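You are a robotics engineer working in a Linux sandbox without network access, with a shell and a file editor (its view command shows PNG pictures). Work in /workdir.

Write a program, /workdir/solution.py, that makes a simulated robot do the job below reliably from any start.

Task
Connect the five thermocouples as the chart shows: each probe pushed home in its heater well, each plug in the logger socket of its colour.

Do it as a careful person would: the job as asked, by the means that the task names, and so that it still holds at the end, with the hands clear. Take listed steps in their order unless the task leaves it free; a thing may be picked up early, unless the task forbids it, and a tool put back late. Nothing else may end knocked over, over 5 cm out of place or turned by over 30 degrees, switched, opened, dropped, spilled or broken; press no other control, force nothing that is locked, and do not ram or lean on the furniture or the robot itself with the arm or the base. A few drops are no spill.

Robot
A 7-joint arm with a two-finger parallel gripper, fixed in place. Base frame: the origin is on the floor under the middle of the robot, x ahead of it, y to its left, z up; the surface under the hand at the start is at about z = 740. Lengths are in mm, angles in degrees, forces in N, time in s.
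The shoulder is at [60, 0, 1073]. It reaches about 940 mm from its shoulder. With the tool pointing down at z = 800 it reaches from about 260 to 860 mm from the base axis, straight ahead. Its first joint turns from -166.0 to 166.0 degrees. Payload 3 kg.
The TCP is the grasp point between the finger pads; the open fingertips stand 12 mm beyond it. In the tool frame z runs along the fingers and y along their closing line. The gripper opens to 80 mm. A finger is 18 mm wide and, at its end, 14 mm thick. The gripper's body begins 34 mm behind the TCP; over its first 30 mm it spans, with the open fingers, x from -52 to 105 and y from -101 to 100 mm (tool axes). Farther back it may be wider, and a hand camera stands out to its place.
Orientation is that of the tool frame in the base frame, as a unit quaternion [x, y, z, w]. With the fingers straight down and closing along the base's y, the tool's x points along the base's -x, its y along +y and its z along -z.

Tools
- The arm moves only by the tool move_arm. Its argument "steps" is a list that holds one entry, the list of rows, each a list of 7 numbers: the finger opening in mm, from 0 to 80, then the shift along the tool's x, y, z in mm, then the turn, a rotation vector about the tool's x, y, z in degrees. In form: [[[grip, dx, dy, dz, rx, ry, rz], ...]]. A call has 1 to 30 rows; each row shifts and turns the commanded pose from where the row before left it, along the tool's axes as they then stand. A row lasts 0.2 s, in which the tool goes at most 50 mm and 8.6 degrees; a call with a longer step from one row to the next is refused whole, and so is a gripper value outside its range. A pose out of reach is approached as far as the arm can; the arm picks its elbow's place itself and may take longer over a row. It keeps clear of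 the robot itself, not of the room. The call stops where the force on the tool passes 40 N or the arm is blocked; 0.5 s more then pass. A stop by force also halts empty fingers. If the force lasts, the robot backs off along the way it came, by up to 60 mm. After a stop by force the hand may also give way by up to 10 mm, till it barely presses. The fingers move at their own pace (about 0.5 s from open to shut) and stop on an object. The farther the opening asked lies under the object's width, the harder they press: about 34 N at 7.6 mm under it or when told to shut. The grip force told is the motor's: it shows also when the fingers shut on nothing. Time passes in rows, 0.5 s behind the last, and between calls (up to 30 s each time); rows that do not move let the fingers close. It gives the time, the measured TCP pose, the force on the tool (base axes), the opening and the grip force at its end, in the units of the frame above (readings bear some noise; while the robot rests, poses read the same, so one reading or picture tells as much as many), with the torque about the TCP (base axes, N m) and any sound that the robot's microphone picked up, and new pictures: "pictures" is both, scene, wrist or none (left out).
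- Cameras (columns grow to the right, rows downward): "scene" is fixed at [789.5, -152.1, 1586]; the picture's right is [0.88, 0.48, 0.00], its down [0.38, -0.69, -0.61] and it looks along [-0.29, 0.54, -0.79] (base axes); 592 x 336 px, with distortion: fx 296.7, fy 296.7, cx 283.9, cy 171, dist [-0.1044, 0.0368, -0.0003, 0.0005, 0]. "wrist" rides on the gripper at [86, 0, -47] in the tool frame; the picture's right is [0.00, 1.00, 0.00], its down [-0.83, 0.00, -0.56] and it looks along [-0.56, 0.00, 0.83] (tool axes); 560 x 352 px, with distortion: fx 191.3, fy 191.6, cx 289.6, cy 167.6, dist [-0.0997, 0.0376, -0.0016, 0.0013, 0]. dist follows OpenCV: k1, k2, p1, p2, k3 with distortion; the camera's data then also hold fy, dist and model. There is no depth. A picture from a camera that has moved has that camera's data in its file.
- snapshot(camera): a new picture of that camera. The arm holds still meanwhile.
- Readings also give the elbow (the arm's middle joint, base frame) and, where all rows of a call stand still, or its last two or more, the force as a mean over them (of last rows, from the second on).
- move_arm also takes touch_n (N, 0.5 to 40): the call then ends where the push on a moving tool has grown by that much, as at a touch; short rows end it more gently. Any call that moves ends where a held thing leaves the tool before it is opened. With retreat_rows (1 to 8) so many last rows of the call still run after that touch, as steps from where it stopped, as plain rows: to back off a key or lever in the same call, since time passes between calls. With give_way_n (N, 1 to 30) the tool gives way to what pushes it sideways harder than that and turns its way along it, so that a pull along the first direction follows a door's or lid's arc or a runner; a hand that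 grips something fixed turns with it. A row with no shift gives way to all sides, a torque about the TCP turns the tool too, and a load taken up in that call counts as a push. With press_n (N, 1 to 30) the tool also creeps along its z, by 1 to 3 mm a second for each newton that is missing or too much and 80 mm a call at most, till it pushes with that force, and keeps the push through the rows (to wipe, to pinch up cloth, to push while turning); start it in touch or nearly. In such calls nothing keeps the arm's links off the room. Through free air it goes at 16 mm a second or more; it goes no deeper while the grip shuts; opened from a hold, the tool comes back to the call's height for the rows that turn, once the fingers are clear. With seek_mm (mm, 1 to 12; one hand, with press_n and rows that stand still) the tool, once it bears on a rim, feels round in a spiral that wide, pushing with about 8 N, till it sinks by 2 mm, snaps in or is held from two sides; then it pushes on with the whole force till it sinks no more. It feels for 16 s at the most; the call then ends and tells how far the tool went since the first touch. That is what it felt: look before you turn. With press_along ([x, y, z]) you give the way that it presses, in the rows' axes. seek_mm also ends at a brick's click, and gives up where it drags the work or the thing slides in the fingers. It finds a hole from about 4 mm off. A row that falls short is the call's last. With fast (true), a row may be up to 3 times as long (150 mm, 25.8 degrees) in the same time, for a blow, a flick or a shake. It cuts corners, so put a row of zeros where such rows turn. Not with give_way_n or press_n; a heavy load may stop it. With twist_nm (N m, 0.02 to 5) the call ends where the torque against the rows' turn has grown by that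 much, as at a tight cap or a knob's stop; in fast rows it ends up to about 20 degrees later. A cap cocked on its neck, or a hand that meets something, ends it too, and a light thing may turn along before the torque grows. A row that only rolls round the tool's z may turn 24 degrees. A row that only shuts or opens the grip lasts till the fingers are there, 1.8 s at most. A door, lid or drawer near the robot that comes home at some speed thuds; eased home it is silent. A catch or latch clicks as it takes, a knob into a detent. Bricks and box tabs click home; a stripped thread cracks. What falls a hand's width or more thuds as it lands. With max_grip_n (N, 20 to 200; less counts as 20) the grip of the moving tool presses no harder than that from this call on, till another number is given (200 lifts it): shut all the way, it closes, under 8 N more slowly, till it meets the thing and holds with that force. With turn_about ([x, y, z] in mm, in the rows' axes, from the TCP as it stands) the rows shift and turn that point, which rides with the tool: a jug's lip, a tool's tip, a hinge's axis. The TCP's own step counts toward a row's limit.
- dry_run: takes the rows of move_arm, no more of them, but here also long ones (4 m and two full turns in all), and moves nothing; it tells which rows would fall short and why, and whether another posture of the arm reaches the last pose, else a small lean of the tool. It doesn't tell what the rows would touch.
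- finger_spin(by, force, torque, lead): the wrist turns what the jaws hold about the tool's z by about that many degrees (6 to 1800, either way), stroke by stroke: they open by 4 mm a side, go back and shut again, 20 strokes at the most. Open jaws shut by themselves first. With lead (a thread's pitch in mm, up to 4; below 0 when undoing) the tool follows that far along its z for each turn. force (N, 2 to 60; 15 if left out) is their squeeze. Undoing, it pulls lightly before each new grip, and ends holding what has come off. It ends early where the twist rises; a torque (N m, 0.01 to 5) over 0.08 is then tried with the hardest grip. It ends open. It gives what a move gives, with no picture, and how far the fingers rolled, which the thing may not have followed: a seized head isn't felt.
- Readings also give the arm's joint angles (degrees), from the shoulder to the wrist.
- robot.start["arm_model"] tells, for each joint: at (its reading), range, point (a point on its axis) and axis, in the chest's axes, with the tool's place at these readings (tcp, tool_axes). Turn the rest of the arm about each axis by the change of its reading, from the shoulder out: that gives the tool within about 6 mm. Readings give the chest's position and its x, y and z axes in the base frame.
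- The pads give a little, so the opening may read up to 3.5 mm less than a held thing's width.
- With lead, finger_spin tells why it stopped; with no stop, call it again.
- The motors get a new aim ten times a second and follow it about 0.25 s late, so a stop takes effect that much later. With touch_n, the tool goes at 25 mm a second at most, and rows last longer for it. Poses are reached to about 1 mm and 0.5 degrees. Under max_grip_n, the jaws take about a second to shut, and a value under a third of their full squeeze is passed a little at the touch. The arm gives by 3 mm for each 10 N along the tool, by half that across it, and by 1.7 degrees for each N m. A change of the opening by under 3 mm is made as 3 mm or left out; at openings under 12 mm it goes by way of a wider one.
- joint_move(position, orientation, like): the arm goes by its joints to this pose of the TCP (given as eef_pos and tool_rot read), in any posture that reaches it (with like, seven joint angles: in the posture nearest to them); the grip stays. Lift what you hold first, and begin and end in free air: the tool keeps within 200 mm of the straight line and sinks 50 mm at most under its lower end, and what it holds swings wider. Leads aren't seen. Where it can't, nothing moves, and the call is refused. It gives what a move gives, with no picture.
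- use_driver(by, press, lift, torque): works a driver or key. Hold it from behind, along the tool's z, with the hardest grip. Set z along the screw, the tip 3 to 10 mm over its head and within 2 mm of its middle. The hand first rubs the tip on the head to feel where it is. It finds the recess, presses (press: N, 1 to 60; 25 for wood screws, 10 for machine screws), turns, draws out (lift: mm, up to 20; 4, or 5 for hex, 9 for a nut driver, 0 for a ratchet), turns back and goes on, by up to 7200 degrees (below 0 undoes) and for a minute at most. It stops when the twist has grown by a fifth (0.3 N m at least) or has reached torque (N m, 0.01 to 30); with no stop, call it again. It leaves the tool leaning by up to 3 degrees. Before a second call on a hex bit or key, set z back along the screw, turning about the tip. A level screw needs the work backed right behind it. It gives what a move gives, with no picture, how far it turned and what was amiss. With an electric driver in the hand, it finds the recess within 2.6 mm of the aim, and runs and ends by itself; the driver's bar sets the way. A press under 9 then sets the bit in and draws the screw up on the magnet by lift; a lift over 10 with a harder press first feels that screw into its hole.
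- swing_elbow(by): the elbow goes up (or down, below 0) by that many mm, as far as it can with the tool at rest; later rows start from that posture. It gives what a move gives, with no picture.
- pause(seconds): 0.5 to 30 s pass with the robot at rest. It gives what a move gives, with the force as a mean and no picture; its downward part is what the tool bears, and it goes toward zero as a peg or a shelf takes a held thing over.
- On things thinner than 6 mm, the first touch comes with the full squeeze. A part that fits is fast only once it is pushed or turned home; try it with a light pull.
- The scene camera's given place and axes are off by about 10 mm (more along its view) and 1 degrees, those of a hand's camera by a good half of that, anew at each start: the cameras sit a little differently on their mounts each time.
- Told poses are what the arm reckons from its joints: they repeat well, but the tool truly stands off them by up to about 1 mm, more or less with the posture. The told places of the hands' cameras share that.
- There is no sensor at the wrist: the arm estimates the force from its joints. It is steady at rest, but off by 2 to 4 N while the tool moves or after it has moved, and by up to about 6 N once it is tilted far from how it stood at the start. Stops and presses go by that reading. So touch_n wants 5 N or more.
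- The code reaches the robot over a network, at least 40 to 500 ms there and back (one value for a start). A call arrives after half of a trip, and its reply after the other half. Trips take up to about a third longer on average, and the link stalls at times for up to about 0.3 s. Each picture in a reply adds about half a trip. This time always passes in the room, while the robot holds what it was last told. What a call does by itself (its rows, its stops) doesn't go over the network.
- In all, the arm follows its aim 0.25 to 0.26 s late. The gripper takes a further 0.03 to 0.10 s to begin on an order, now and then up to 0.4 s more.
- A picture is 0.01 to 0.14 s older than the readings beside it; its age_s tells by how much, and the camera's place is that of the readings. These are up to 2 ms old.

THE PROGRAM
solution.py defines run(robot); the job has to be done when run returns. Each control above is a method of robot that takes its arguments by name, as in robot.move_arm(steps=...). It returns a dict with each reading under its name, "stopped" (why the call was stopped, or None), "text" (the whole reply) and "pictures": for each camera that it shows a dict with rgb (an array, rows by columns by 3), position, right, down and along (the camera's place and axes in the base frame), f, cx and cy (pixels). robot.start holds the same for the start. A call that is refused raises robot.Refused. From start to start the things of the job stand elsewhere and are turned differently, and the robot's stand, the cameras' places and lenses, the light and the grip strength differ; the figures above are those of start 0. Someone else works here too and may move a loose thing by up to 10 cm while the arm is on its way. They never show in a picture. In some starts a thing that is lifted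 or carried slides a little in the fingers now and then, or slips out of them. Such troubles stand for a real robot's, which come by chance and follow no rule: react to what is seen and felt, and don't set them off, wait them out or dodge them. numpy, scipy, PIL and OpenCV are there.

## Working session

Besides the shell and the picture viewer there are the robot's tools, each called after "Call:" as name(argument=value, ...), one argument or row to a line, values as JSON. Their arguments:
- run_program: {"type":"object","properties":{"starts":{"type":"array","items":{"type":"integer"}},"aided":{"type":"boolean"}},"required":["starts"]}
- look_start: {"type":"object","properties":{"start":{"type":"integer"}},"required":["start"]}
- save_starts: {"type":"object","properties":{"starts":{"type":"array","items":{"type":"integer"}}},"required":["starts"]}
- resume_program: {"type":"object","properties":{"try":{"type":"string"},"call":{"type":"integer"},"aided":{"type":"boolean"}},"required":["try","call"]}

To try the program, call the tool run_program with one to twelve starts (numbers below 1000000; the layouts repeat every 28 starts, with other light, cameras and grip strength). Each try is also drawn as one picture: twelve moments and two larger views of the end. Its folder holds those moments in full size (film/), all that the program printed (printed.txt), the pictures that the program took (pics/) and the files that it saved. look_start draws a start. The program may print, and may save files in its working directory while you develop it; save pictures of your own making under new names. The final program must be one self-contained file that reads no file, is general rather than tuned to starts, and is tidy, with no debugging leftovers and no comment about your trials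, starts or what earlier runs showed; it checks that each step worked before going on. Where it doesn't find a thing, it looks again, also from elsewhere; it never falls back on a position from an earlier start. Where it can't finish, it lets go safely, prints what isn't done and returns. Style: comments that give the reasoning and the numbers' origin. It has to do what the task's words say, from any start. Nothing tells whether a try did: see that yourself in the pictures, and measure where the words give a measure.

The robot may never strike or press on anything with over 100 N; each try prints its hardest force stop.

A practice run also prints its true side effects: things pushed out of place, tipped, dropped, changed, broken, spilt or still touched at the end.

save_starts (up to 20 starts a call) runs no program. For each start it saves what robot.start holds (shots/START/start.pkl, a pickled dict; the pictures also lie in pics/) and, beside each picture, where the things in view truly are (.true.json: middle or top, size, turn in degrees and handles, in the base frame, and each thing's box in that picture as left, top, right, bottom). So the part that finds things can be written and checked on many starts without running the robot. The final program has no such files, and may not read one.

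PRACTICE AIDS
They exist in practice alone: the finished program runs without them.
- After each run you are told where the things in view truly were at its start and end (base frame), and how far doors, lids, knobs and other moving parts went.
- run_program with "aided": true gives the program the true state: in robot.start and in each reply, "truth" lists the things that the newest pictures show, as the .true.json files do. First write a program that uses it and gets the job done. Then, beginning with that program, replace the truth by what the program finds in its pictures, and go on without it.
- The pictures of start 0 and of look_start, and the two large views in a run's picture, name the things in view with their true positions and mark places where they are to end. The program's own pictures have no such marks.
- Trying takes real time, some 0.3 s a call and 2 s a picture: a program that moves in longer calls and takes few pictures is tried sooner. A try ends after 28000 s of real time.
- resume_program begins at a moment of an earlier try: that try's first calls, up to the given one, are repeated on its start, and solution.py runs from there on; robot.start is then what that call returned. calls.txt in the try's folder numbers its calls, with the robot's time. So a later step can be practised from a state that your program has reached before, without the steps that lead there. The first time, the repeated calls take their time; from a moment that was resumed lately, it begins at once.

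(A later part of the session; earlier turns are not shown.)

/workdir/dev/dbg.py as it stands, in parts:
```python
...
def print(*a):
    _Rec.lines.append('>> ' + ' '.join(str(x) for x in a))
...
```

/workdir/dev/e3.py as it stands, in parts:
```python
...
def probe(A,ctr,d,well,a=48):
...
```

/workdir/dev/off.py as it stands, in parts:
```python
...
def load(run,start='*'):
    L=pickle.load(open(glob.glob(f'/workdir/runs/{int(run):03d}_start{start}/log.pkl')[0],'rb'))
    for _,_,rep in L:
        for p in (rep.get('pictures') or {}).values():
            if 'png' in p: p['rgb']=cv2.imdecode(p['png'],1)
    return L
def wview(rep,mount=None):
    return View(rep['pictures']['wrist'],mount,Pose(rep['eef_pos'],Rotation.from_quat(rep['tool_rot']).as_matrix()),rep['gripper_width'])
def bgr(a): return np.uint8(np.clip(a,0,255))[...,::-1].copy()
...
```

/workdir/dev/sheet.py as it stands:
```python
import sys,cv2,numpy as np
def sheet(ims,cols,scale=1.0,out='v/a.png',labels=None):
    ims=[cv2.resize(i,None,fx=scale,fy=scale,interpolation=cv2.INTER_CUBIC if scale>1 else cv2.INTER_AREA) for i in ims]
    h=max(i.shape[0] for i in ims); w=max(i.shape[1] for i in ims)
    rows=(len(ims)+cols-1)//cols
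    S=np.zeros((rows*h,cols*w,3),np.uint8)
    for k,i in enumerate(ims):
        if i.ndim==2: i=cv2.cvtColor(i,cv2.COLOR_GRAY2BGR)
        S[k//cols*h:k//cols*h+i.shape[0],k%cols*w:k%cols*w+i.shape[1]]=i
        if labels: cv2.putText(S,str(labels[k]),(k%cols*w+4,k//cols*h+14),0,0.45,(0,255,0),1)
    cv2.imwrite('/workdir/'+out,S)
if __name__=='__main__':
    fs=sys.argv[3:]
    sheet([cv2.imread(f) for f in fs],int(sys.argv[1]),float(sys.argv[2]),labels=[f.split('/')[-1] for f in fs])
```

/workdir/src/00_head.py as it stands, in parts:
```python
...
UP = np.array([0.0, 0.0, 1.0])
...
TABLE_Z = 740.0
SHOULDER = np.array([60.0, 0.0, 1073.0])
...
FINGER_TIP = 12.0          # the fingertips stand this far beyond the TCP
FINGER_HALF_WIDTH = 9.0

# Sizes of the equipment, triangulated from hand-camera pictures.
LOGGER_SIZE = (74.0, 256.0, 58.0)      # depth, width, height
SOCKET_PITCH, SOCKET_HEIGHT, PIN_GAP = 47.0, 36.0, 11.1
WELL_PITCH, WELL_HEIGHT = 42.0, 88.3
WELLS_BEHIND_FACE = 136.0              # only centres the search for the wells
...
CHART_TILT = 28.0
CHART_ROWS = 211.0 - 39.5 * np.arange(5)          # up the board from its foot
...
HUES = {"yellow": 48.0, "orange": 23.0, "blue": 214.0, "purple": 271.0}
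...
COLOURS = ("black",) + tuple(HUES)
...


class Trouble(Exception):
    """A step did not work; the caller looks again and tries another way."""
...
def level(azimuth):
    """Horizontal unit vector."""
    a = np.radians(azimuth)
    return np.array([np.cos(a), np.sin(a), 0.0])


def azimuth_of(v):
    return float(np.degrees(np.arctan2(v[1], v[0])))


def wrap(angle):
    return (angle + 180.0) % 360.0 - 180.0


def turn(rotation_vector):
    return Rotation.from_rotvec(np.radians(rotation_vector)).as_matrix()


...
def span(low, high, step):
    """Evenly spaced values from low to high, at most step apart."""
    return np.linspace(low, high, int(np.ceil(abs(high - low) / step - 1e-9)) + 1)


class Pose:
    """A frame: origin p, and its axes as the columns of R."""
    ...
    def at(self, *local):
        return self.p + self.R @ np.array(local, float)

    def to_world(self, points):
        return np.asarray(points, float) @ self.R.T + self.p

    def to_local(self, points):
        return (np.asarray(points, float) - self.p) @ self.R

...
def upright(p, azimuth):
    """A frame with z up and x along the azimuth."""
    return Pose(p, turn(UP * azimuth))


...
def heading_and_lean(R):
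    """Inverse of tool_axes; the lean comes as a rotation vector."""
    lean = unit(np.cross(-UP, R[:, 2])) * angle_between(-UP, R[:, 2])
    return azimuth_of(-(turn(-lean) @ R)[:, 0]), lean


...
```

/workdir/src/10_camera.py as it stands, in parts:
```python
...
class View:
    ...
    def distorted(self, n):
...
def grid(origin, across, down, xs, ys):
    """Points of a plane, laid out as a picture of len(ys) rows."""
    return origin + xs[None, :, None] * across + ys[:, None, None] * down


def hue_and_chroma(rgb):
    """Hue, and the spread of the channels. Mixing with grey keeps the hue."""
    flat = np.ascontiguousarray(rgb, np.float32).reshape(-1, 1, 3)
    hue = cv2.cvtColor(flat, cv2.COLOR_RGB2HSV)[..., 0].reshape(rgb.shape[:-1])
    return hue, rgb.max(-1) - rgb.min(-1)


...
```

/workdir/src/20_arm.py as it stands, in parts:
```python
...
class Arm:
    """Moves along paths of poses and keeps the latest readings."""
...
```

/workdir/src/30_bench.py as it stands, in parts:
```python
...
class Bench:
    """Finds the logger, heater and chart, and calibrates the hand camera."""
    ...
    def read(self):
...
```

View /workdir/v/a.png

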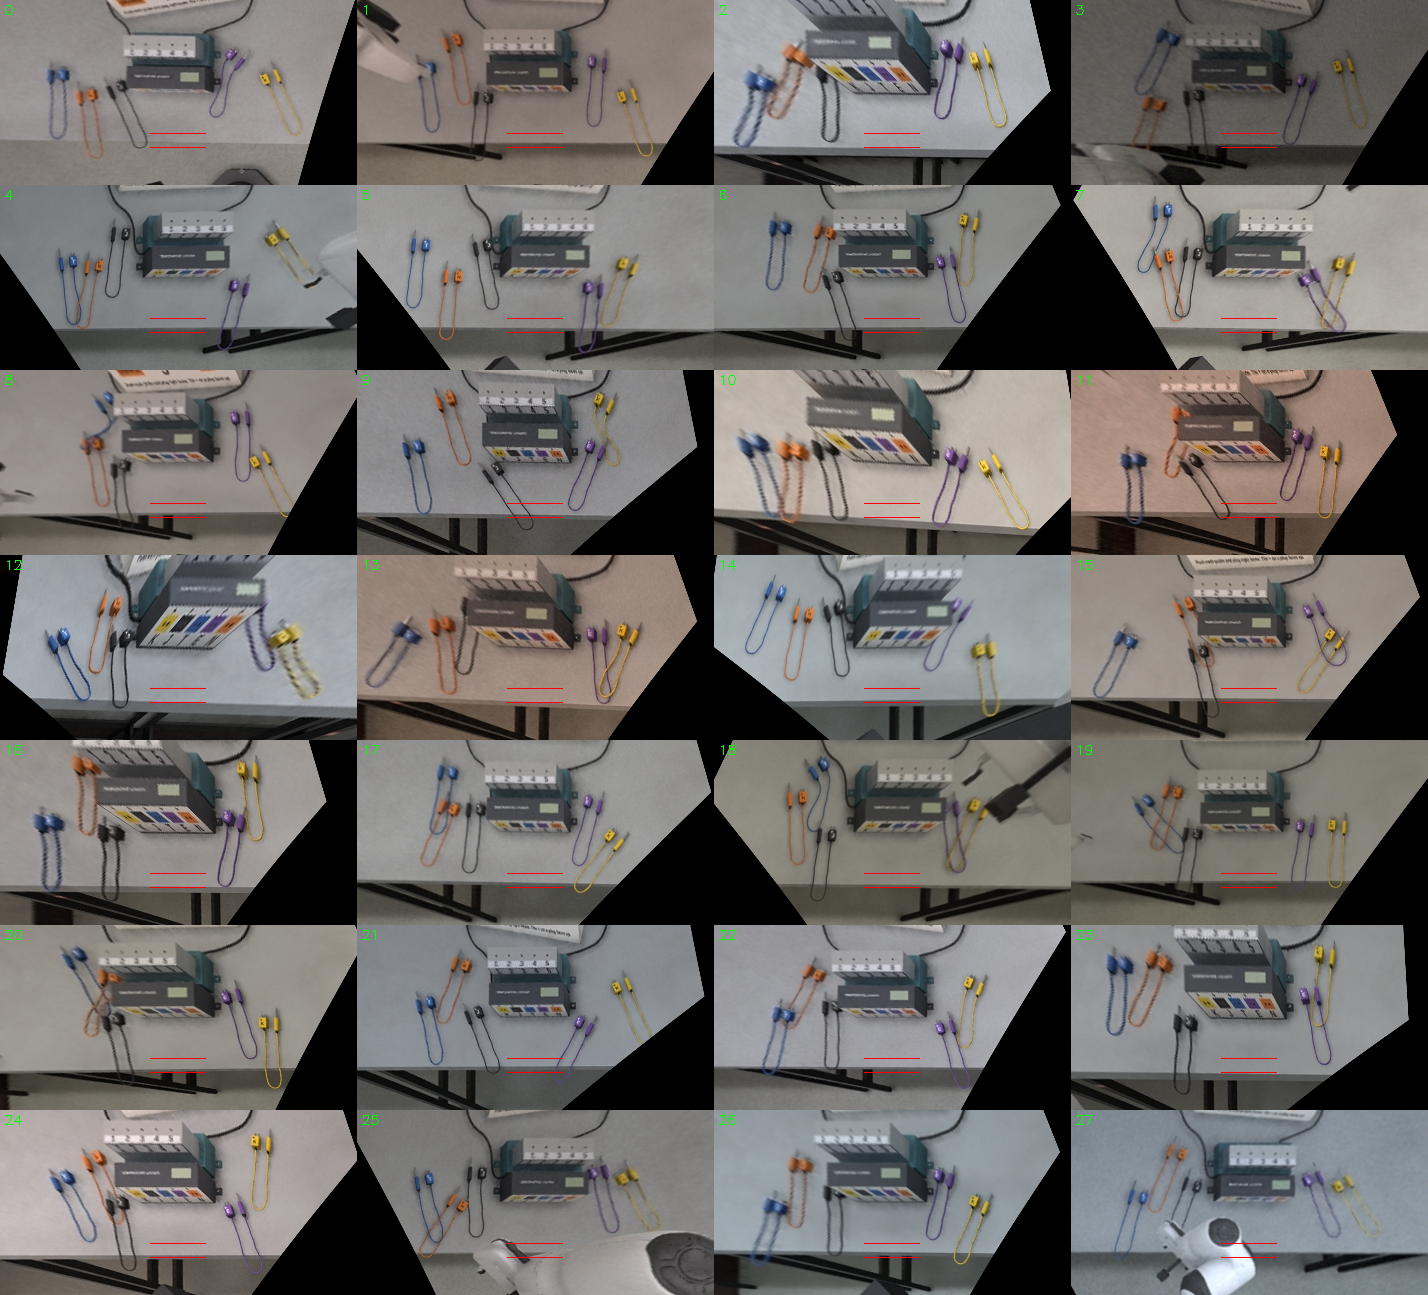

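```bash
cd /workdir && cat > src/35_room.py <<'E'
# ---------------------------------------------------------------- room to move

class Box:
    """A solid between two corners in a frame."""

    def __init__(self, frame, low, high):
        low, high = np.array(low, float), np.array(high, float)
        self.pose = Pose(frame.to_world((low + high) / 2), frame.R)
        self.half = np.abs(high - low) / 2

    def distance(self, points):
        """From the surface; below 0 inside."""
        beyond = np.abs(self.pose.to_local(points)) - self.half
        return np.linalg.norm(np.maximum(beyond, 0), axis=-1) + np.minimum(beyond.max(-1), 0)

    def depth(self, eye, rays, margin=0.0):
        """How far each ray runs before it meets the box; inf if it misses."""
        start, way = self.pose.to_local(eye), rays @ self.pose.R + 1e-9
        near, far = -np.inf, np.inf
        for k in range(3):
            middle, half = -start[k] / way[..., k], (self.half[k] + margin) / np.abs(way[..., k])
            near, far = np.maximum(near, middle - half), np.minimum(far, middle + half)
        return np.where((near < far) & (far > 0), near, np.inf)


def fixtures(bench):
    """The equipment as boxes."""
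    depth, width, height = LOGGER_SIZE
    board = bench.chart @ Pose(np.zeros(3), turn([0, CHART_TILT, 0]))
    return {"logger": Box(bench.logger, (0, -width / 2, 0), (depth, width / 2, height)),
            "logger lugs": Box(bench.logger, (25, -149, 0), (49, 149, 5)),
            "heater base": Box(bench.heater, (-57, -139, 0), (55, 139, 41)),
            "heater lugs": Box(bench.heater, (-14, -159, 0), (12, 159, 5)),
            "heater": Box(bench.heater, (-39, -114, 0), (31, 114, WELL_HEIGHT)),
            "chart": Box(board, (-3, -215, 0), (110, 215, 305))}


def slab(xs, ys, z, step=11.0):
    return np.array([(x, y, z) for x in span(*xs, step) for y in span(*ys, step)])


def finger_points(opening):
    """The fingers in the tool frame; they thicken from 14 to 26 mm upward."""
    return np.concatenate([
        slab((-FINGER_HALF_WIDTH, FINGER_HALF_WIDTH), side * (opening / 2 + np.array([0, thick])), z, 7)
        for side in (1, -1) for z, thick in ((FINGER_TIP, 14), (3, 14), (-6, 15), (-20, 22), (-32, 26))])


# The rest of the hand in the tool frame, in slices: the described envelope,
# filled in from scene pictures of the hand.
HAND_POINTS = np.concatenate(
    [slab((-half, half), (-102, 102), z)                                   # body
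     for z, half in ((-34, 13), (-42, 20), (-56, 24), (-70, 26), (-85, 30), (-100, 32))]
    + [slab((-57, -25), (-21, 21), z) for z in (-44, -60, -75, -90)]       # cable box
    + [slab(xs, (-17, 17), z)                                              # camera
       for z, xs in ((-51, (98, 105)), (-61, (86, 110)), (-71, (72, 117)), (-88, (35, 95)))]
    + [slab((-50, 50), (-50, 50), z, 25) for z in (-125, -160, -200, -250)])   # wrist


def in_reach(pose):
    """The wrist joint lies 207 mm behind the TCP and 88 mm off the tool's
    axis (from arm_model); the stretched arm gets it 715 mm from the shoulder."""
    flange = pose.at(0, 0, -207) - SHOULDER
    along = flange @ pose.z
    return 190 < np.hypot(along, np.linalg.norm(flange - along * pose.z) - 88) < 695


def winding(pose):
    """The unwrapped heading at which the last joint (-209 to 119 degrees)
    gives this pose with some room to spare, or None."""
    outward = azimuth_of(pose.at(0, 0, -207) - SHOULDER)
    beyond = wrap(heading_and_lean(pose.R)[0] - outward - 45)
    return outward + 45 + beyond if abs(beyond) < 156 else None


E
cat > src/40_leads.py <<'E'
# ---------------------------------------------------------------- the leads

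class Shape:
    """The coloured body of a plug or probe. Its frame lies in its middle,
    with x toward the metal nose (pins or tip) and the cable at the other end."""

    def __init__(self, name, half, nose, outline):
        self.name, self.half, self.nose = name, np.array(half), nose
        self.corners = np.array(outline, float)


RELIEF, CABLE_RADIUS, CABLE_LENGTH = 8.0, 1.75, 400.0
# Sizes from hand-camera pictures; the edges are rounded by about a millimetre.
PLUG = Shape("plug", (17.0, 12.5, 6.5), 15.0,
             [np.multiply(signs, np.array([16.2, 11.7, 5.7]) + 0.8 * face)
              for signs in itertools.product((1, -1), repeat=3) for face in np.eye(3)])
PROBE = Shape("probe", (22.5, 7.0, 7.0), 36.0,
              [(end * x, r * np.cos(a), r * np.sin(a)) for end in (1, -1)
               for x, r in ((22.5, 6.2), (21.7, 7.0)) for a in np.radians(np.arange(0, 360, 15))])


class Part:
    """A plug or probe as seen; match is 1 where its outline fits perfectly."""

    def __init__(self, colour, shape, pose, match=0.0):
        self.colour, self.shape, self.pose, self.match = colour, shape, pose, match

    @property
    def tail(self):
        return self.pose.at(-self.shape.half[0] - RELIEF, 0, 0)

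    def box(self):
        return Box(self.pose, -self.shape.half - [RELIEF, 0, 0], self.shape.half)


class Sight:
    """One hand-camera view, sorted into how much each pixel looks like each
    lead (0 to 1; NaN where the view cannot tell)."""

    def __init__(self, view, bench, holding=False):
        self.view = view
        rows, columns = view.rgb.shape[:2]
        pixels = np.dstack(np.meshgrid(np.arange(columns), np.arange(rows))).astype(float)
        flat = (pixels - view.centre) / view.focal
        for _ in range(6):
            flat += 0.8 * (pixels - view.distorted(flat)) / view.focal
        eye, rays = view.pose.p, np.dstack([flat, np.ones((rows, columns))]) @ view.pose.R.T

        def shows(box, margin):
            return np.isfinite(box.depth(eye, rays, margin))

        on = {name: shows(box, 2.0) for name, box in fixtures(bench).items()}
        inner = view.opening / 2
        hand = shows(Box(view.tool, (-30, -104, -100), (20, 104, -34)), 1.0)
        for side in (1, -1):
            hand |= shows(Box(view.tool, (-10, side * inner, -9), (10, side * (inner + 14), 12)), 1.0)
            hand |= shows(Box(view.tool, (-10, side * (inner + 4), -34), (10, side * (inner + 27), -6)), 1.0)
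        ground = bench.logger.to_local(
            eye + rays * ((eye[2] - TABLE_Z) / np.maximum(-rays[..., 2:], 1e-3)))
        near = (ground[..., 0] < 380) & (np.abs(ground[..., 1]) < 640)
        table = near & (ground[..., 0] > TABLE_EDGE) & ~hand & ~np.any(list(on.values()), 0)
        if table.mean() < 0.02:
            raise Trouble("too little of the bench top is in view")

        # The grey top gives the white balance and, smoothed, the local light.
        rgb = view.rgb / np.median(view.rgb[table], 0)
        hue, chroma = hue_and_chroma(rgb)
        grey, strength = rgb.mean(-1), chroma / (rgb.max(-1) + 0.15)
        bare = np.float32(table & (strength < 0.1) & (grey > 0.6))
        light = ((cv2.GaussianBlur(grey * bare, (0, 0), 14) + 1e-3)
                 / (cv2.GaussianBlur(bare, (0, 0), 14) + 1e-3))
        self.rgb = rgb
        # The leads' plastic has a saturation of 0.5 or more; black has a third
        # of the top's brightness, and shadows keep over three quarters of it.
        self.looks = {name: np.clip((strength - 0.08) / 0.4, 0, 1)
                      * np.clip((HUE_RANGES[name] - np.abs(wrap(hue - middle))) / 4 + 0.5, 0, 1)
                      for name, middle in HUES.items()}
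        self.looks["black"] = (np.clip((0.82 - grey / light) / 0.38, 0, 1)
                               * np.clip((0.3 - strength) / 0.12, 0, 1))
        for name, image in self.looks.items():
            y = (2 - bench.socket_of[name]) * SOCKET_PITCH
            patch = Box(bench.logger, (0, y - 18, SOCKET_HEIGHT - 11), (0, y + 18, SOCKET_HEIGHT + 11))
            hidden = ~table if name == "black" else (on["chart"] & ~on["heater"]) | shows(patch, 1.5)
            image[hidden if holding else hidden | hand] = np.nan
            self.looks[name] = np.float32(image)

    def sample(self, colour, pixels):
        rows, columns = self.rgb.shape[:2]
        inside = ((pixels >= 0) & (pixels <= [columns - 1, rows - 1])).all(-1)
        return np.where(inside, self.view.sample(pixels, self.looks[colour]), np.nan)

    def outline(self, shape, pose):
        """Points on the body's outline (in its frame), their pixels and normals."""
        corners = self.view.pixels(pose.to_world(shape.corners))
        ring = cv2.convexHull(np.float32(corners), returnPoints=False).ravel()
        ring = np.r_[ring, ring[0]]
        sides = np.diff(corners[ring], axis=0)
        lengths = np.linalg.norm(sides, axis=1) + 1e-6
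        around = np.r_[0, np.cumsum(lengths)]
        stations = (np.arange(64) + 0.5) / 64 * around[-1]
        points = np.stack([np.interp(stations, around, c) for c in shape.corners[ring].T], 1)
        side = np.searchsorted(around, stations) - 1
        normals = sides[side, ::-1] * [1, -1] / lengths[side, None]
        return points, self.view.pixels(pose.to_world(points)), normals

    def edges(self, part, reach):
        """Where the part's colour ends, within reach pixels of its outline:
        the outline's points, the edge pixels, the normals and the contrasts."""
        points, pixels, normals = self.outline(part.shape, part.pose)
        offsets = np.arange(-reach - 2.5, reach + 2.6, 0.5)
        profile = self.sample(part.colour, pixels[:, None] + offsets[:, None] * normals[:, None])
        windows = np.lib.stride_tricks.sliding_window_view(profile, 11, axis=1)
        steps = windows[..., :4].mean(-1) - windows[..., -4:].mean(-1)
        best = np.nan_to_num(steps - 0.03 * np.abs(offsets[5:-5]), nan=-9).argmax(1)
        each = np.arange(len(best))
        falls = np.clip(-np.diff(windows[each, best], axis=1), 0, None) ** 2 + 1e-6
        shift = offsets[5 + best] + falls @ np.arange(-2.25, 2.5, 0.5) / falls.sum(1)
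        known = np.isfinite(steps[:, steps.shape[1] // 2])
        return (points[known], (pixels + shift[:, None] * normals)[known], normals[known],
                np.clip(steps[each, best][known], 0, 1))


def fit_part(sights, guess, slack, reaches):
    """Moves a part till its outline lies on the edges seen. slack is how far
    the guess may be off along and about its own axes."""
    slack = np.array(slack, float)
    part, v = Part(guess.colour, guess.shape, guess.pose), np.zeros(6)

    def moved(v):
        return guess.pose @ Pose(v[:3], turn(v[3:]))

    for reach in reaches:
        found = [(sight.view, *sight.edges(part, reach)) for sight in sights]

        def misfit(v):
            pose = moved(v)
            return np.concatenate([((view.pixels(pose.to_world(points)) - edge) * normals).sum(1)
                                   for view, points, edge, normals, _ in found])

        contrast = np.concatenate([f[-1] for f in found])
        for _ in range(3):
            errors = misfit(v)
            slopes = np.stack([(misfit(v + 0.01 * d) - errors) / 0.01 for d in np.eye(6)], 1)
            weights = contrast ** 2 / (1 + (errors / (0.25 * reach + 0.2)) ** 2)
            v = v - np.linalg.solve(slopes.T * weights @ slopes + np.diag(slack ** -2),
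                                    slopes.T @ (weights * errors) + v / slack ** 2)
        part.pose = moved(v)
    contrast = np.concatenate([sight.edges(part, 0.5)[-1] for sight in sights])
    part.match = float(contrast.sum() / max(len(contrast), 24))
    return part


class Scene:
    """The leads as several views taken together show them."""

    def __init__(self, sights, bench):
        self.sights, self.bench = sights, bench

    def looks(self, colour, points, unknown=0.0):
        """How much the points look like a lead in all views that show them."""
        values = np.array([s.sample(colour, s.view.pixels(points)) for s in self.sights])
        count = np.isfinite(values).sum(0)
        mean = np.nansum(np.sqrt(np.abs(values)), 0) / np.maximum(count, 1)
        return np.where(count > 0, mean ** 2, unknown)

    def spots(self, colour, shape, height):
        """Poses of the most likely bodies lying level at this height."""
        step, logger = 2.0, self.bench.logger
        plane = grid(logger.at(0, 0, height), logger.x, logger.y,
                     span(TABLE_EDGE - 20, 330, step), span(-620, 620, step))
        seen = np.float32(self.looks(colour, plane))
        x, y = np.meshgrid(*[step * np.arange(-16, 17)] * 2)
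        yaws, scores = np.arange(0, 180, 10), []
        for yaw in yaws:
            c, s, _ = level(yaw)
            beyond = np.maximum(abs(c * x + s * y) - shape.half[0], abs(c * y - s * x) - shape.half[1])
            # The middle of a plug is left out, as its letter is printed there.
            rim, around = (beyond < -0.5) & (beyond > -7.5), (beyond > 3) & (beyond < 7)
            scores.append(cv2.filter2D(seen, -1, np.float32(rim / rim.sum() - around / around.sum())))
        score, yaw = np.max(scores, 0), yaws[np.argmax(scores, 0)]
        for _ in range(4):
            best = np.unravel_index(score.argmax(), score.shape)
            if score[best] < 0.33:
                return
            yield upright(plane[best], azimuth_of(logger.x) + yaw[best])
            score[np.linalg.norm(plane - plane[best], axis=-1) < 18] = 0

    def find(self, colour, shape):
        """The part on the table, else on top of the equipment, else None."""
        for floor in (0.0, LOGGER_SIZE[2], WELL_HEIGHT, 20.0, 41.0):
            slack = (9, 9, 6, 12 if shape is PLUG else 0.01, 12 if floor else 4, 20)
            fits = [fit_part(self.sights, Part(colour, shape, pose), slack, (4, 3, 2, 1.5))
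                    for pose in self.spots(colour, shape, floor + shape.half[2])]
            part = max(fits, key=lambda fit: fit.match, default=None)
            if part is not None and part.match > MIN_MATCH:
                return self.right_way_round(part)
        return None

    def right_way_round(self, part):
        """The body is the same both ways; the black strain relief and the
        cable behind it mark its back end."""
        def evidence(way):
            relief = way.tail + way.pose.x * np.array([[2.0], [4.0]])
            return self.looks("black", relief, 0.4).mean() + 3 * self.follow(way, 60)[1].mean()

        turned = Part(part.colour, part.shape, part.pose @ upright(np.zeros(3), 180), part.match)
        return max((part, turned), key=evidence)

    def follow(self, part, length):
        """Traces the cable from a part in 5 mm steps, keeping the 150 best
        smooth curves. Returns the best one and how well each point is seen."""
        step, lowest = 5.0, TABLE_Z + CABLE_RADIUS
        bends = np.radians([(a, b) for a in (-30, -16, -7, 0, 7, 16, 30) for b in (-22, -8, 0, 8, 22)])
        paths, ways = part.tail[None, None], -part.pose.x[None]
        seen, totals = np.ones((1, 1)), np.zeros(1)
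        for _ in range(int(length / step)):
            left = np.cross(UP + 1e-3, ways)
            left /= np.linalg.norm(left, axis=1, keepdims=True)
            turned = (ways[:, None] + bends[:, :1] * left[:, None]
                      + bends[:, 1:] * np.cross(ways, left)[:, None]).reshape(-1, 3)
            parent = np.repeat(np.arange(len(ways)), len(bends))
            ends = paths[parent, -1]
            turned[:, 2] = np.maximum(turned[:, 2], (lowest - ends[:, 2]) / step)
            turned /= np.linalg.norm(turned, axis=1, keepdims=True)
            ends = ends + step * turned
            looks = self.looks(part.colour, ends, 0.12)
            gain = (np.sqrt(looks) - 2.0 * (1 - (turned * ways[parent]).sum(1))
                    - 0.012 * np.minimum(ends[:, 2] - lowest, 6))
            order = np.argsort(-(totals[parent] + gain))
            cells = np.round(np.c_[ends / 1.5, turned * 4][order]) @ (41.0 ** np.arange(6))
            keep = order[np.sort(np.unique(cells, return_index=True)[1])[:150]]
            paths = np.concatenate([paths[parent[keep]], ends[keep, None]], 1)
            seen = np.c_[seen[parent[keep]], looks[keep]]
            ways, totals = turned[keep], totals[parent[keep]] + gain[keep]
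        return paths[0], seen[0]

    def cable(self, part):
        """The cable from a part, up to where 40 mm of it are not seen."""
        points, seen = self.follow(part, CABLE_LENGTH - 30)
        good = np.flatnonzero(seen > 0.2)
        gaps = np.flatnonzero(np.diff(good) > 8)
        last = good[gaps[0] if len(gaps) else -1]
        return points[:last + 1], seen[:last + 1]


E
python3 - <<'E'
p='/workdir/src/00_head.py'; s=open(p).read()
s=s.replace('''COLOURS = ("black",) + tuple(HUES)
''','''HUE_RANGES = {"yellow": 13.0, "orange": 13.0, "blue": 17.0, "purple": 28.0}
COLOURS = ("black",) + tuple(HUES)
MIN_MATCH = 0.5
''')
s=s.replace('''CHART_TILT = 28.0''','''TABLE_EDGE = -180.0                    # the bench top ends this far before the logger
CHART_TILT = 28.0''')
open(p,'w').write(s)
E
cat >> dev/off.py <<'E'
class Replay:
    """Feeds logged replies back, to rebuild Arm and Bench offline."""
    class Refused(Exception): pass
    def __init__(s,L): s.L=L; s.start=L[0][2]; s.i=0
    def __getattr__(s,name):
        def call(**kw):
            s.i+=1; assert s.L[s.i][0]==name,(s.i,name,s.L[s.i][0]); return s.L[s.i][2]
        return call
def bench_of(run,start):
    import os,types
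    f=f'/workdir/dev/cache/b{run}_{start}.pkl'; L=load(run,start)
    if not os.path.exists(f):
        arm=Arm(Replay(L)); b=Bench(arm)
        pickle.dump({k:(v.p,v.R) if isinstance(v,Pose) else v for k,v in dict(logger=b.logger,heater=b.heater,chart=b.chart,socket_of=b.socket_of,well_of=b.well_of,mount=arm.mount).items()},open(f,'wb'))
    d=pickle.load(open(f,'rb'))
    return L,types.SimpleNamespace(**{k:Pose(*v) if isinstance(v,tuple) else v for k,v in d.items()})
BGR=dict(black=(0,255,0),yellow=(0,255,255),orange=(0,128,255),blue=(255,128,0),purple=(255,0,200))
def paint(s):
    im=np.zeros(s.rgb.shape)
    for c,e in s.looks.items(): im+=np.nan_to_num(e)[...,None]*BGR[c]
    im+=np.isnan(s.looks['black'])[...,None]*40+np.isnan(s.looks['blue'])[...,None]*40
    return np.uint8(np.clip(im,0,255))
def draw(s,parts=(),cables=(),k=2):
    im=cv2.resize(bgr(s.view.rgb),None,fx=k,fy=k,interpolation=cv2.INTER_CUBIC)
    P=lambda q:np.int32(np.round(((np.clip(q,-999,1999)+.5)*k-.5)*8))
    for p in parts:
        if p is None: continue
        cv2.polylines(im,[P(s.outline(p.shape,p.pose)[1])],True,(0,255,0),1,cv2.LINE_AA,3)
        cv2.polylines(im,[P(s.view.pixels(p.pose.to_world([[p.shape.half[0],0,0],[p.shape.half[0]+p.shape.nose,0,0]])))],False,(0,0,255),1,cv2.LINE_AA,3)
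    for c in cables:
        for q in P(s.view.pixels(c)): cv2.circle(im,tuple(map(int,q)),8,(255,255,255),-1,cv2.LINE_AA,3)
    return im
E
mkdir -p dev/cache; cat shots/0/pics/*wrist*.true.json | head -c 900; cat > dev/t4.py <<'E'
from off import *
ims=[]
for st in map(int,sys.argv[1:]):
    L,b=bench_of(9,st)
    T=json.load(open(glob.glob(f'/workdir/shots/{st}/pics/*scene*.true.json')[0]))
    T=T if isinstance(T,list) else T['things']
    R=[r for n,k,r in L if (r.get('pictures') or {}).get('wrist')]
    t=time.time(); S=[Sight(wview(r,b.mount),b) for r in (R[1],R[-2],R[-1])]; t1=time.time()-t
    sc=Scene(S,b); parts=[];cabs=[]
    for i,c in enumerate(('yellow','black','blue','purple','orange')):
        s=''
        for j,sh in ((1,PLUG),(2,PROBE)):
            t=time.time(); p=sc.find(c,sh); parts.append(p); tr=T[3*i+j]
            if p is None: s+=' NONE'; continue
            mid=p.pose.at((sh.nose-RELIEF)/2,0,0)
            s+=' | %s m=%.2f d=%s yaw=%.1f pitch %.1f roll %.1f %.1fs'%(sh.name,p.match,(mid-tr['middle']).round(1),wrap(azimuth_of(p.pose.x)-90-[v for k,v in tr.items() if k in('turn','yaw','turned')][0]),np.degrees(p.pose.x[2]),np.degrees(p.pose.y[2]),time.time()-t)
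            if j==1: cabs.append(sc.cable(p)[0])
        print(st,c,s,len(cabs[-1])*5, (cabs[-1][:,2].max()-740).round())
    ims+=[draw(S[0],parts,cabs,1.3),cv2.resize(paint(S[1]),None,fx=1.3,fy=1.3)]
print(t1)
sheet(ims,2)
E
cd dev && python3 t4.py 0 5 7
```

```text
{"time_s": 0.0, "things": [{"name": "yellow thermocouple lead", "centre": [704.0, 56.0, 742.0], "corners": [[759.0, 139.0, 747.0], [721.0, 165.0, 746.0], [661.0, -21.0, 742.0], [690.0, -32.0, 742.0]], "top_z": 747.0, "box": [178, 273, 205, 285]}, {"name": "thermocouple plug", "centre": [730.0, 189.0, 746.0], "size": [25.0, 13.0, 57.0], "yaw": -20.0, "tilt": 90, "foot_top_z": [740.0, 753.0], "box": [205, 277, 221, 286]}, {"name": "thermocouple probe", "centre": [773.0, 179.0, 747.0], "size": [14.0, 14.0, 89.0], "yaw": -20.0, "tilt": 90, "foot_top_z": [740.0, 754.0], "box": [201, 283, 224, 290]}, {"name": "black thermocouple lead", "centre": [280.0, 407.0, 742.0], "corners": [[340.0, 501.0, 746.0], [295.0, 506.0, 747.0], [231.0, 332.0, 742.0], [263.0, 319.0, 742.0]], "top_z": 747.0, "box": [217, 171, 302, 211]}, {"name": "thermocouple plug", "centre": [349.0, 525.0, 746.0], "size": [25.0, Traceback (most recent call last):
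  File "/workdir/dev/t4.py", line 16, in <module>
    s+=' | %s m=%.2f d=%s yaw=%.1f pitch %.1f roll %.1f %.1fs'%(sh.name,p.match,(mid-tr['middle']).round(1),wrap(azimuth_of(p.pose.x)-90-[v for k,v in tr.items() if k in('turn','yaw','turned')][0]),np.degrees(p.pose.x[2]),np.degrees(p.pose.y[2]),time.time()-t)
                                                                                     ~~^^^^^^^^^^
KeyError: 'middle'
```

```bash
cd /workdir/dev && sed -i "s/tr\['middle'\]/tr['centre']/" t4.py && python3 t4.py 0 5 7
```

```text
0 yellow  | plug m=0.92 d=[0.4 2.2 1. ] yaw=-0.9 pitch -3.1 roll 1.3 0.3s | probe m=0.93 d=[ 0.2  1.7 -0.6] yaw=0.0 pitch 0.4 roll -0.0 0.3s 375 9.0
0 black  | plug m=0.82 d=[91.9 22.1  0.7] yaw=176.8 pitch 0.1 roll 0.3 0.3s | probe m=0.89 d=[-1.   1.4 -1.9] yaw=0.2 pitch 0.3 roll -0.0 0.3s 285 8.0
0 blue  | plug m=0.87 d=[-1.1  1.9  0.8] yaw=0.3 pitch -0.4 roll -3.8 0.3s | probe m=0.92 d=[-1.4  1.5 -0.5] yaw=1.2 pitch -2.0 roll 0.0 0.3s 375 132.0
0 purple  NONE | probe m=0.68 d=[-1.2  1.2 -1. ] yaw=-0.1 pitch -1.1 roll 0.0 0.3s 375 132.0
0 orange  | plug m=0.94 d=[-1.3  1.3  1.1] yaw=-0.8 pitch 1.4 roll 1.2 0.3s | probe m=0.95 d=[-1.4  2.  -0.3] yaw=-0.3 pitch 0.3 roll 0.0 0.3s 375 192.0
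5 yellow  | plug m=0.90 d=[ 0.1 -0.4  1.7] yaw=-0.8 pitch -0.7 roll -1.4 0.3s | probe m=0.92 d=[ 0.2 -0.8 -0.6] yaw=-0.9 pitch -1.0 roll -0.0 0.3s 375 8.0
5 black  | plug m=0.66 d=[-39.7  25.9  -7.9] yaw=0.4 pitch -1.4 roll -49.5 0.3s | probe m=0.92 d=[ 0.1 -0.5 -1.4] yaw=-0.4 pitch -0.3 roll 0.0 0.3s 375 5.0
5 blue  | plug m=0.86 d=[-0.2 -0.5  1.3] yaw=0.3 pitch -0.5 roll -3.9 0.3s | probe m=0.90 d=[-1.4 -0.5 -0.5] yaw=1.8 pitch -2.4 roll -0.1 0.3s 375 131.0
5 purple  | plug m=0.59 d=[ 0.4 -1.2  0.9] yaw=-0.0 pitch -0.4 roll 14.0 0.3s | probe m=0.67 d=[-0.7 -1.6 -1.1] yaw=0.0 pitch -0.2 roll 0.0 0.3s 375 218.0
5 orange  | plug m=0.93 d=[-0.5 -0.8  1.5] yaw=0.5 pitch 1.4 roll 5.8 0.3s | probe m=0.94 d=[-0.7 -0.9  0.2] yaw=0.3 pitch 0.4 roll 0.0 0.3s 375 186.0
7 yellow  | plug m=0.90 d=[-0.  -1.8  1.2] yaw=0.3 pitch 0.2 roll 5.7 0.4s | probe m=0.92 d=[ 0.  -2.3 -1.2] yaw=-0.6 pitch -1.0 roll 0.0 0.3s 375 56.0
7 black  | plug m=0.79 d=[-0.5 -0.8 -0.9] yaw=-0.9 pitch 0.3 roll -6.4 0.3s | probe m=0.89 d=[-0.7 -1.4 -2.3] yaw=-0.3 pitch -0.6 roll 0.0 0.3s 375 77.0
7 blue  | plug m=0.80 d=[-0.2 -1.2  1.5] yaw=1.0 pitch -5.1 roll -1.5 0.3s | probe m=0.89 d=[-0.6 -0.9 -1.6] yaw=1.3 pitch -6.3 roll 0.2 0.4s 375 10.0
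7 purple  | plug m=0.60 d=[-0.1 -1.9  1. ] yaw=1.0 pitch -0.6 roll 12.5 0.3s | probe m=0.62 d=[-0.9 -2.1 -0.9] yaw=-0.2 pitch -0.5 roll -0.0 0.3s 375 58.0
7 orange  | plug m=0.91 d=[-1.1 -1.1  1.8] yaw=1.6 pitch -1.8 roll 7.3 0.3s | probe m=0.93 d=[ 0.1 -1.6  0.3] yaw=-0.1 pitch -1.4 roll -0.0 0.4s 375 9.0
0.413285493850708
```

View /workdir/v/a.png

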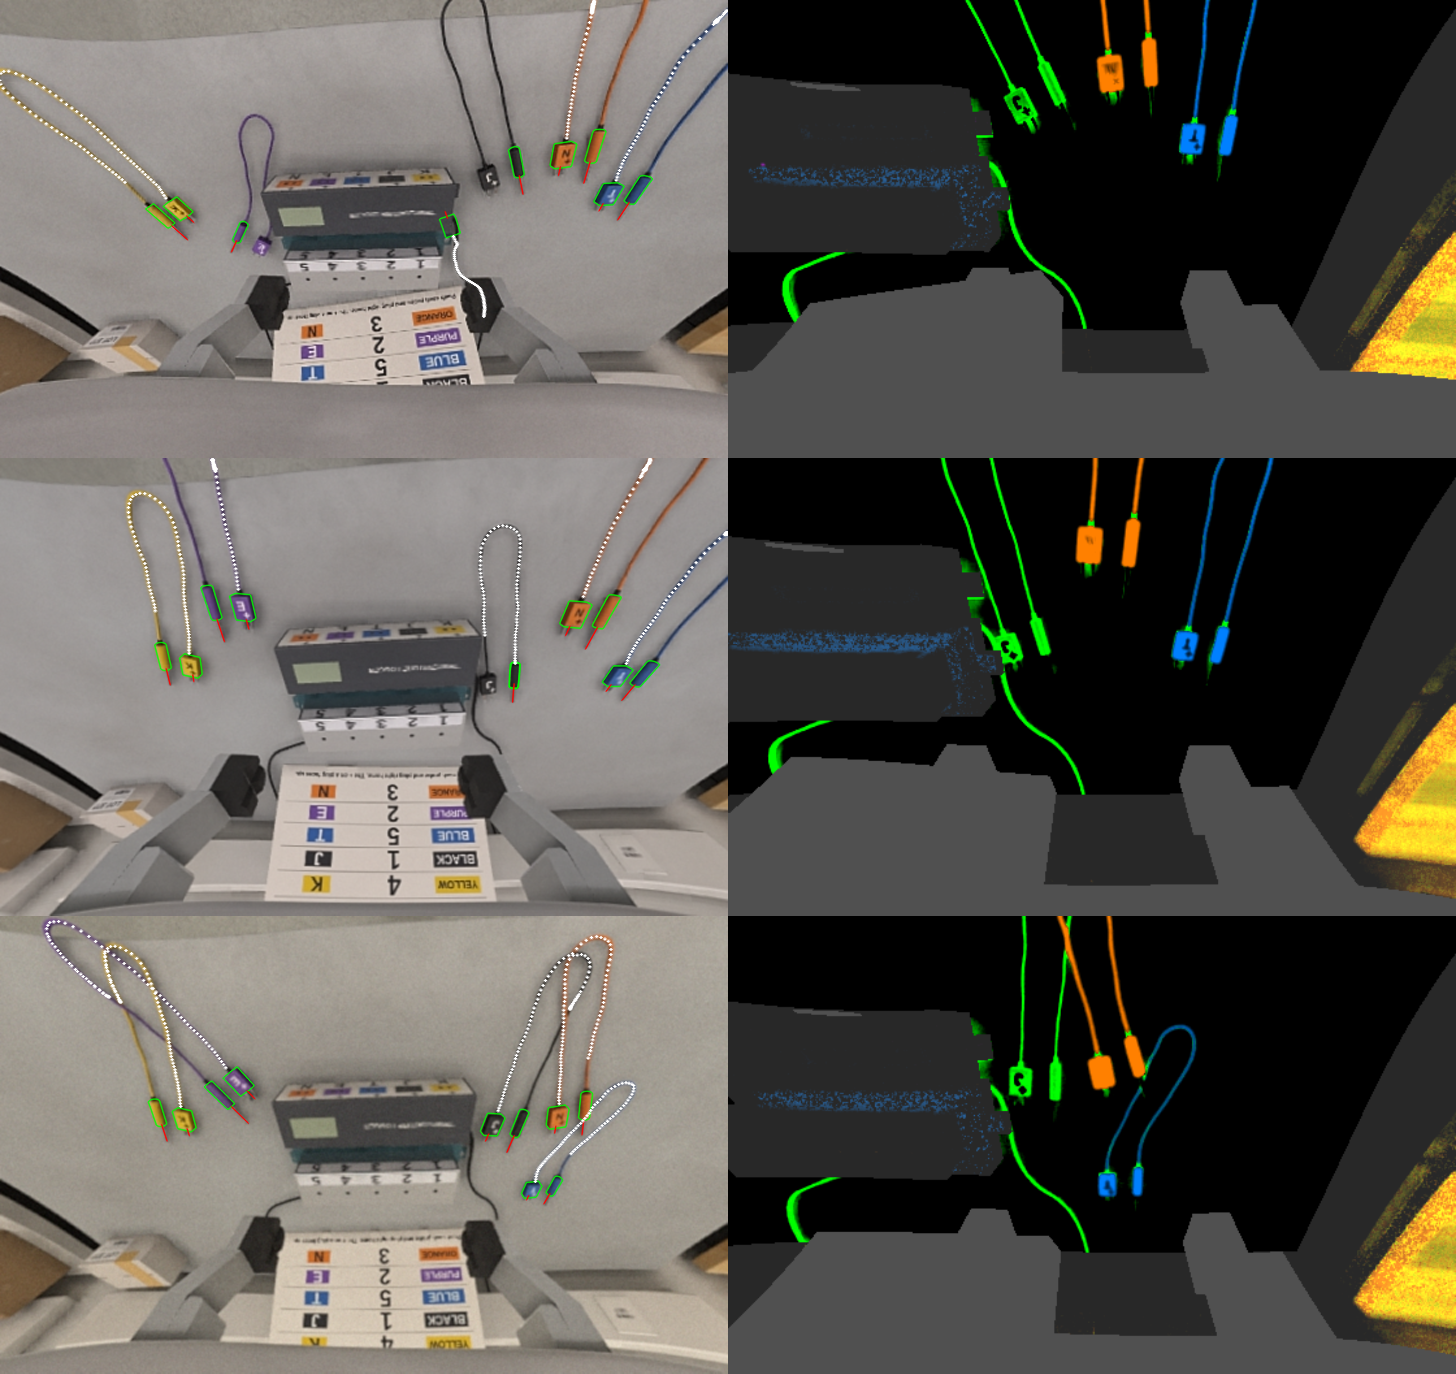

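```bash
cd /workdir/dev && cat > t5.py <<'E'
from off import *
L,b=bench_of(9,1)
R=[r for n,k,r in L if (r.get('pictures') or {}).get('wrist')]
ims=[]
def rect(r,z,us,vs,g=1.3):
    v=wview(r,b.mount); k=3
    im=bgr(g*v.at(grid(b.logger.at(0,0,z),b.logger.y,b.logger.x,span(*vs,1/k),span(*us,1/k))))
    for u in range(0,200,20):
        y=int(abs(u-us[0])*k); cv2.line(im,(0,y),(12,y),(0,0,255),1); cv2.putText(im,str(u),(14,y+4),0,0.35,(0,0,255))
        for vv in range(-200,201,20):
            if min(vs)<vv<max(vs): cv2.circle(im,(int(abs(vv-vs[0])*k),y),1,(0,0,255),-1); cv2.putText(im,str(vv),(int(abs(vv-vs[0])*k)-12,12),0,0.35,(0,0,255))
    return im
ims=[rect(R[-2],0,(210,-20),(190,90)),rect(R[-1],0,(210,-20),(-90,-190)),rect(R[-2],58,(210,-20),(190,90)),rect(R[-2],88.3,(210,-20),(190,90),.9),rect(R[-2],41,(210,-20),(190,90))]
sheet(ims,5)
E
python3 t5.py
```

```text
(no output)
```

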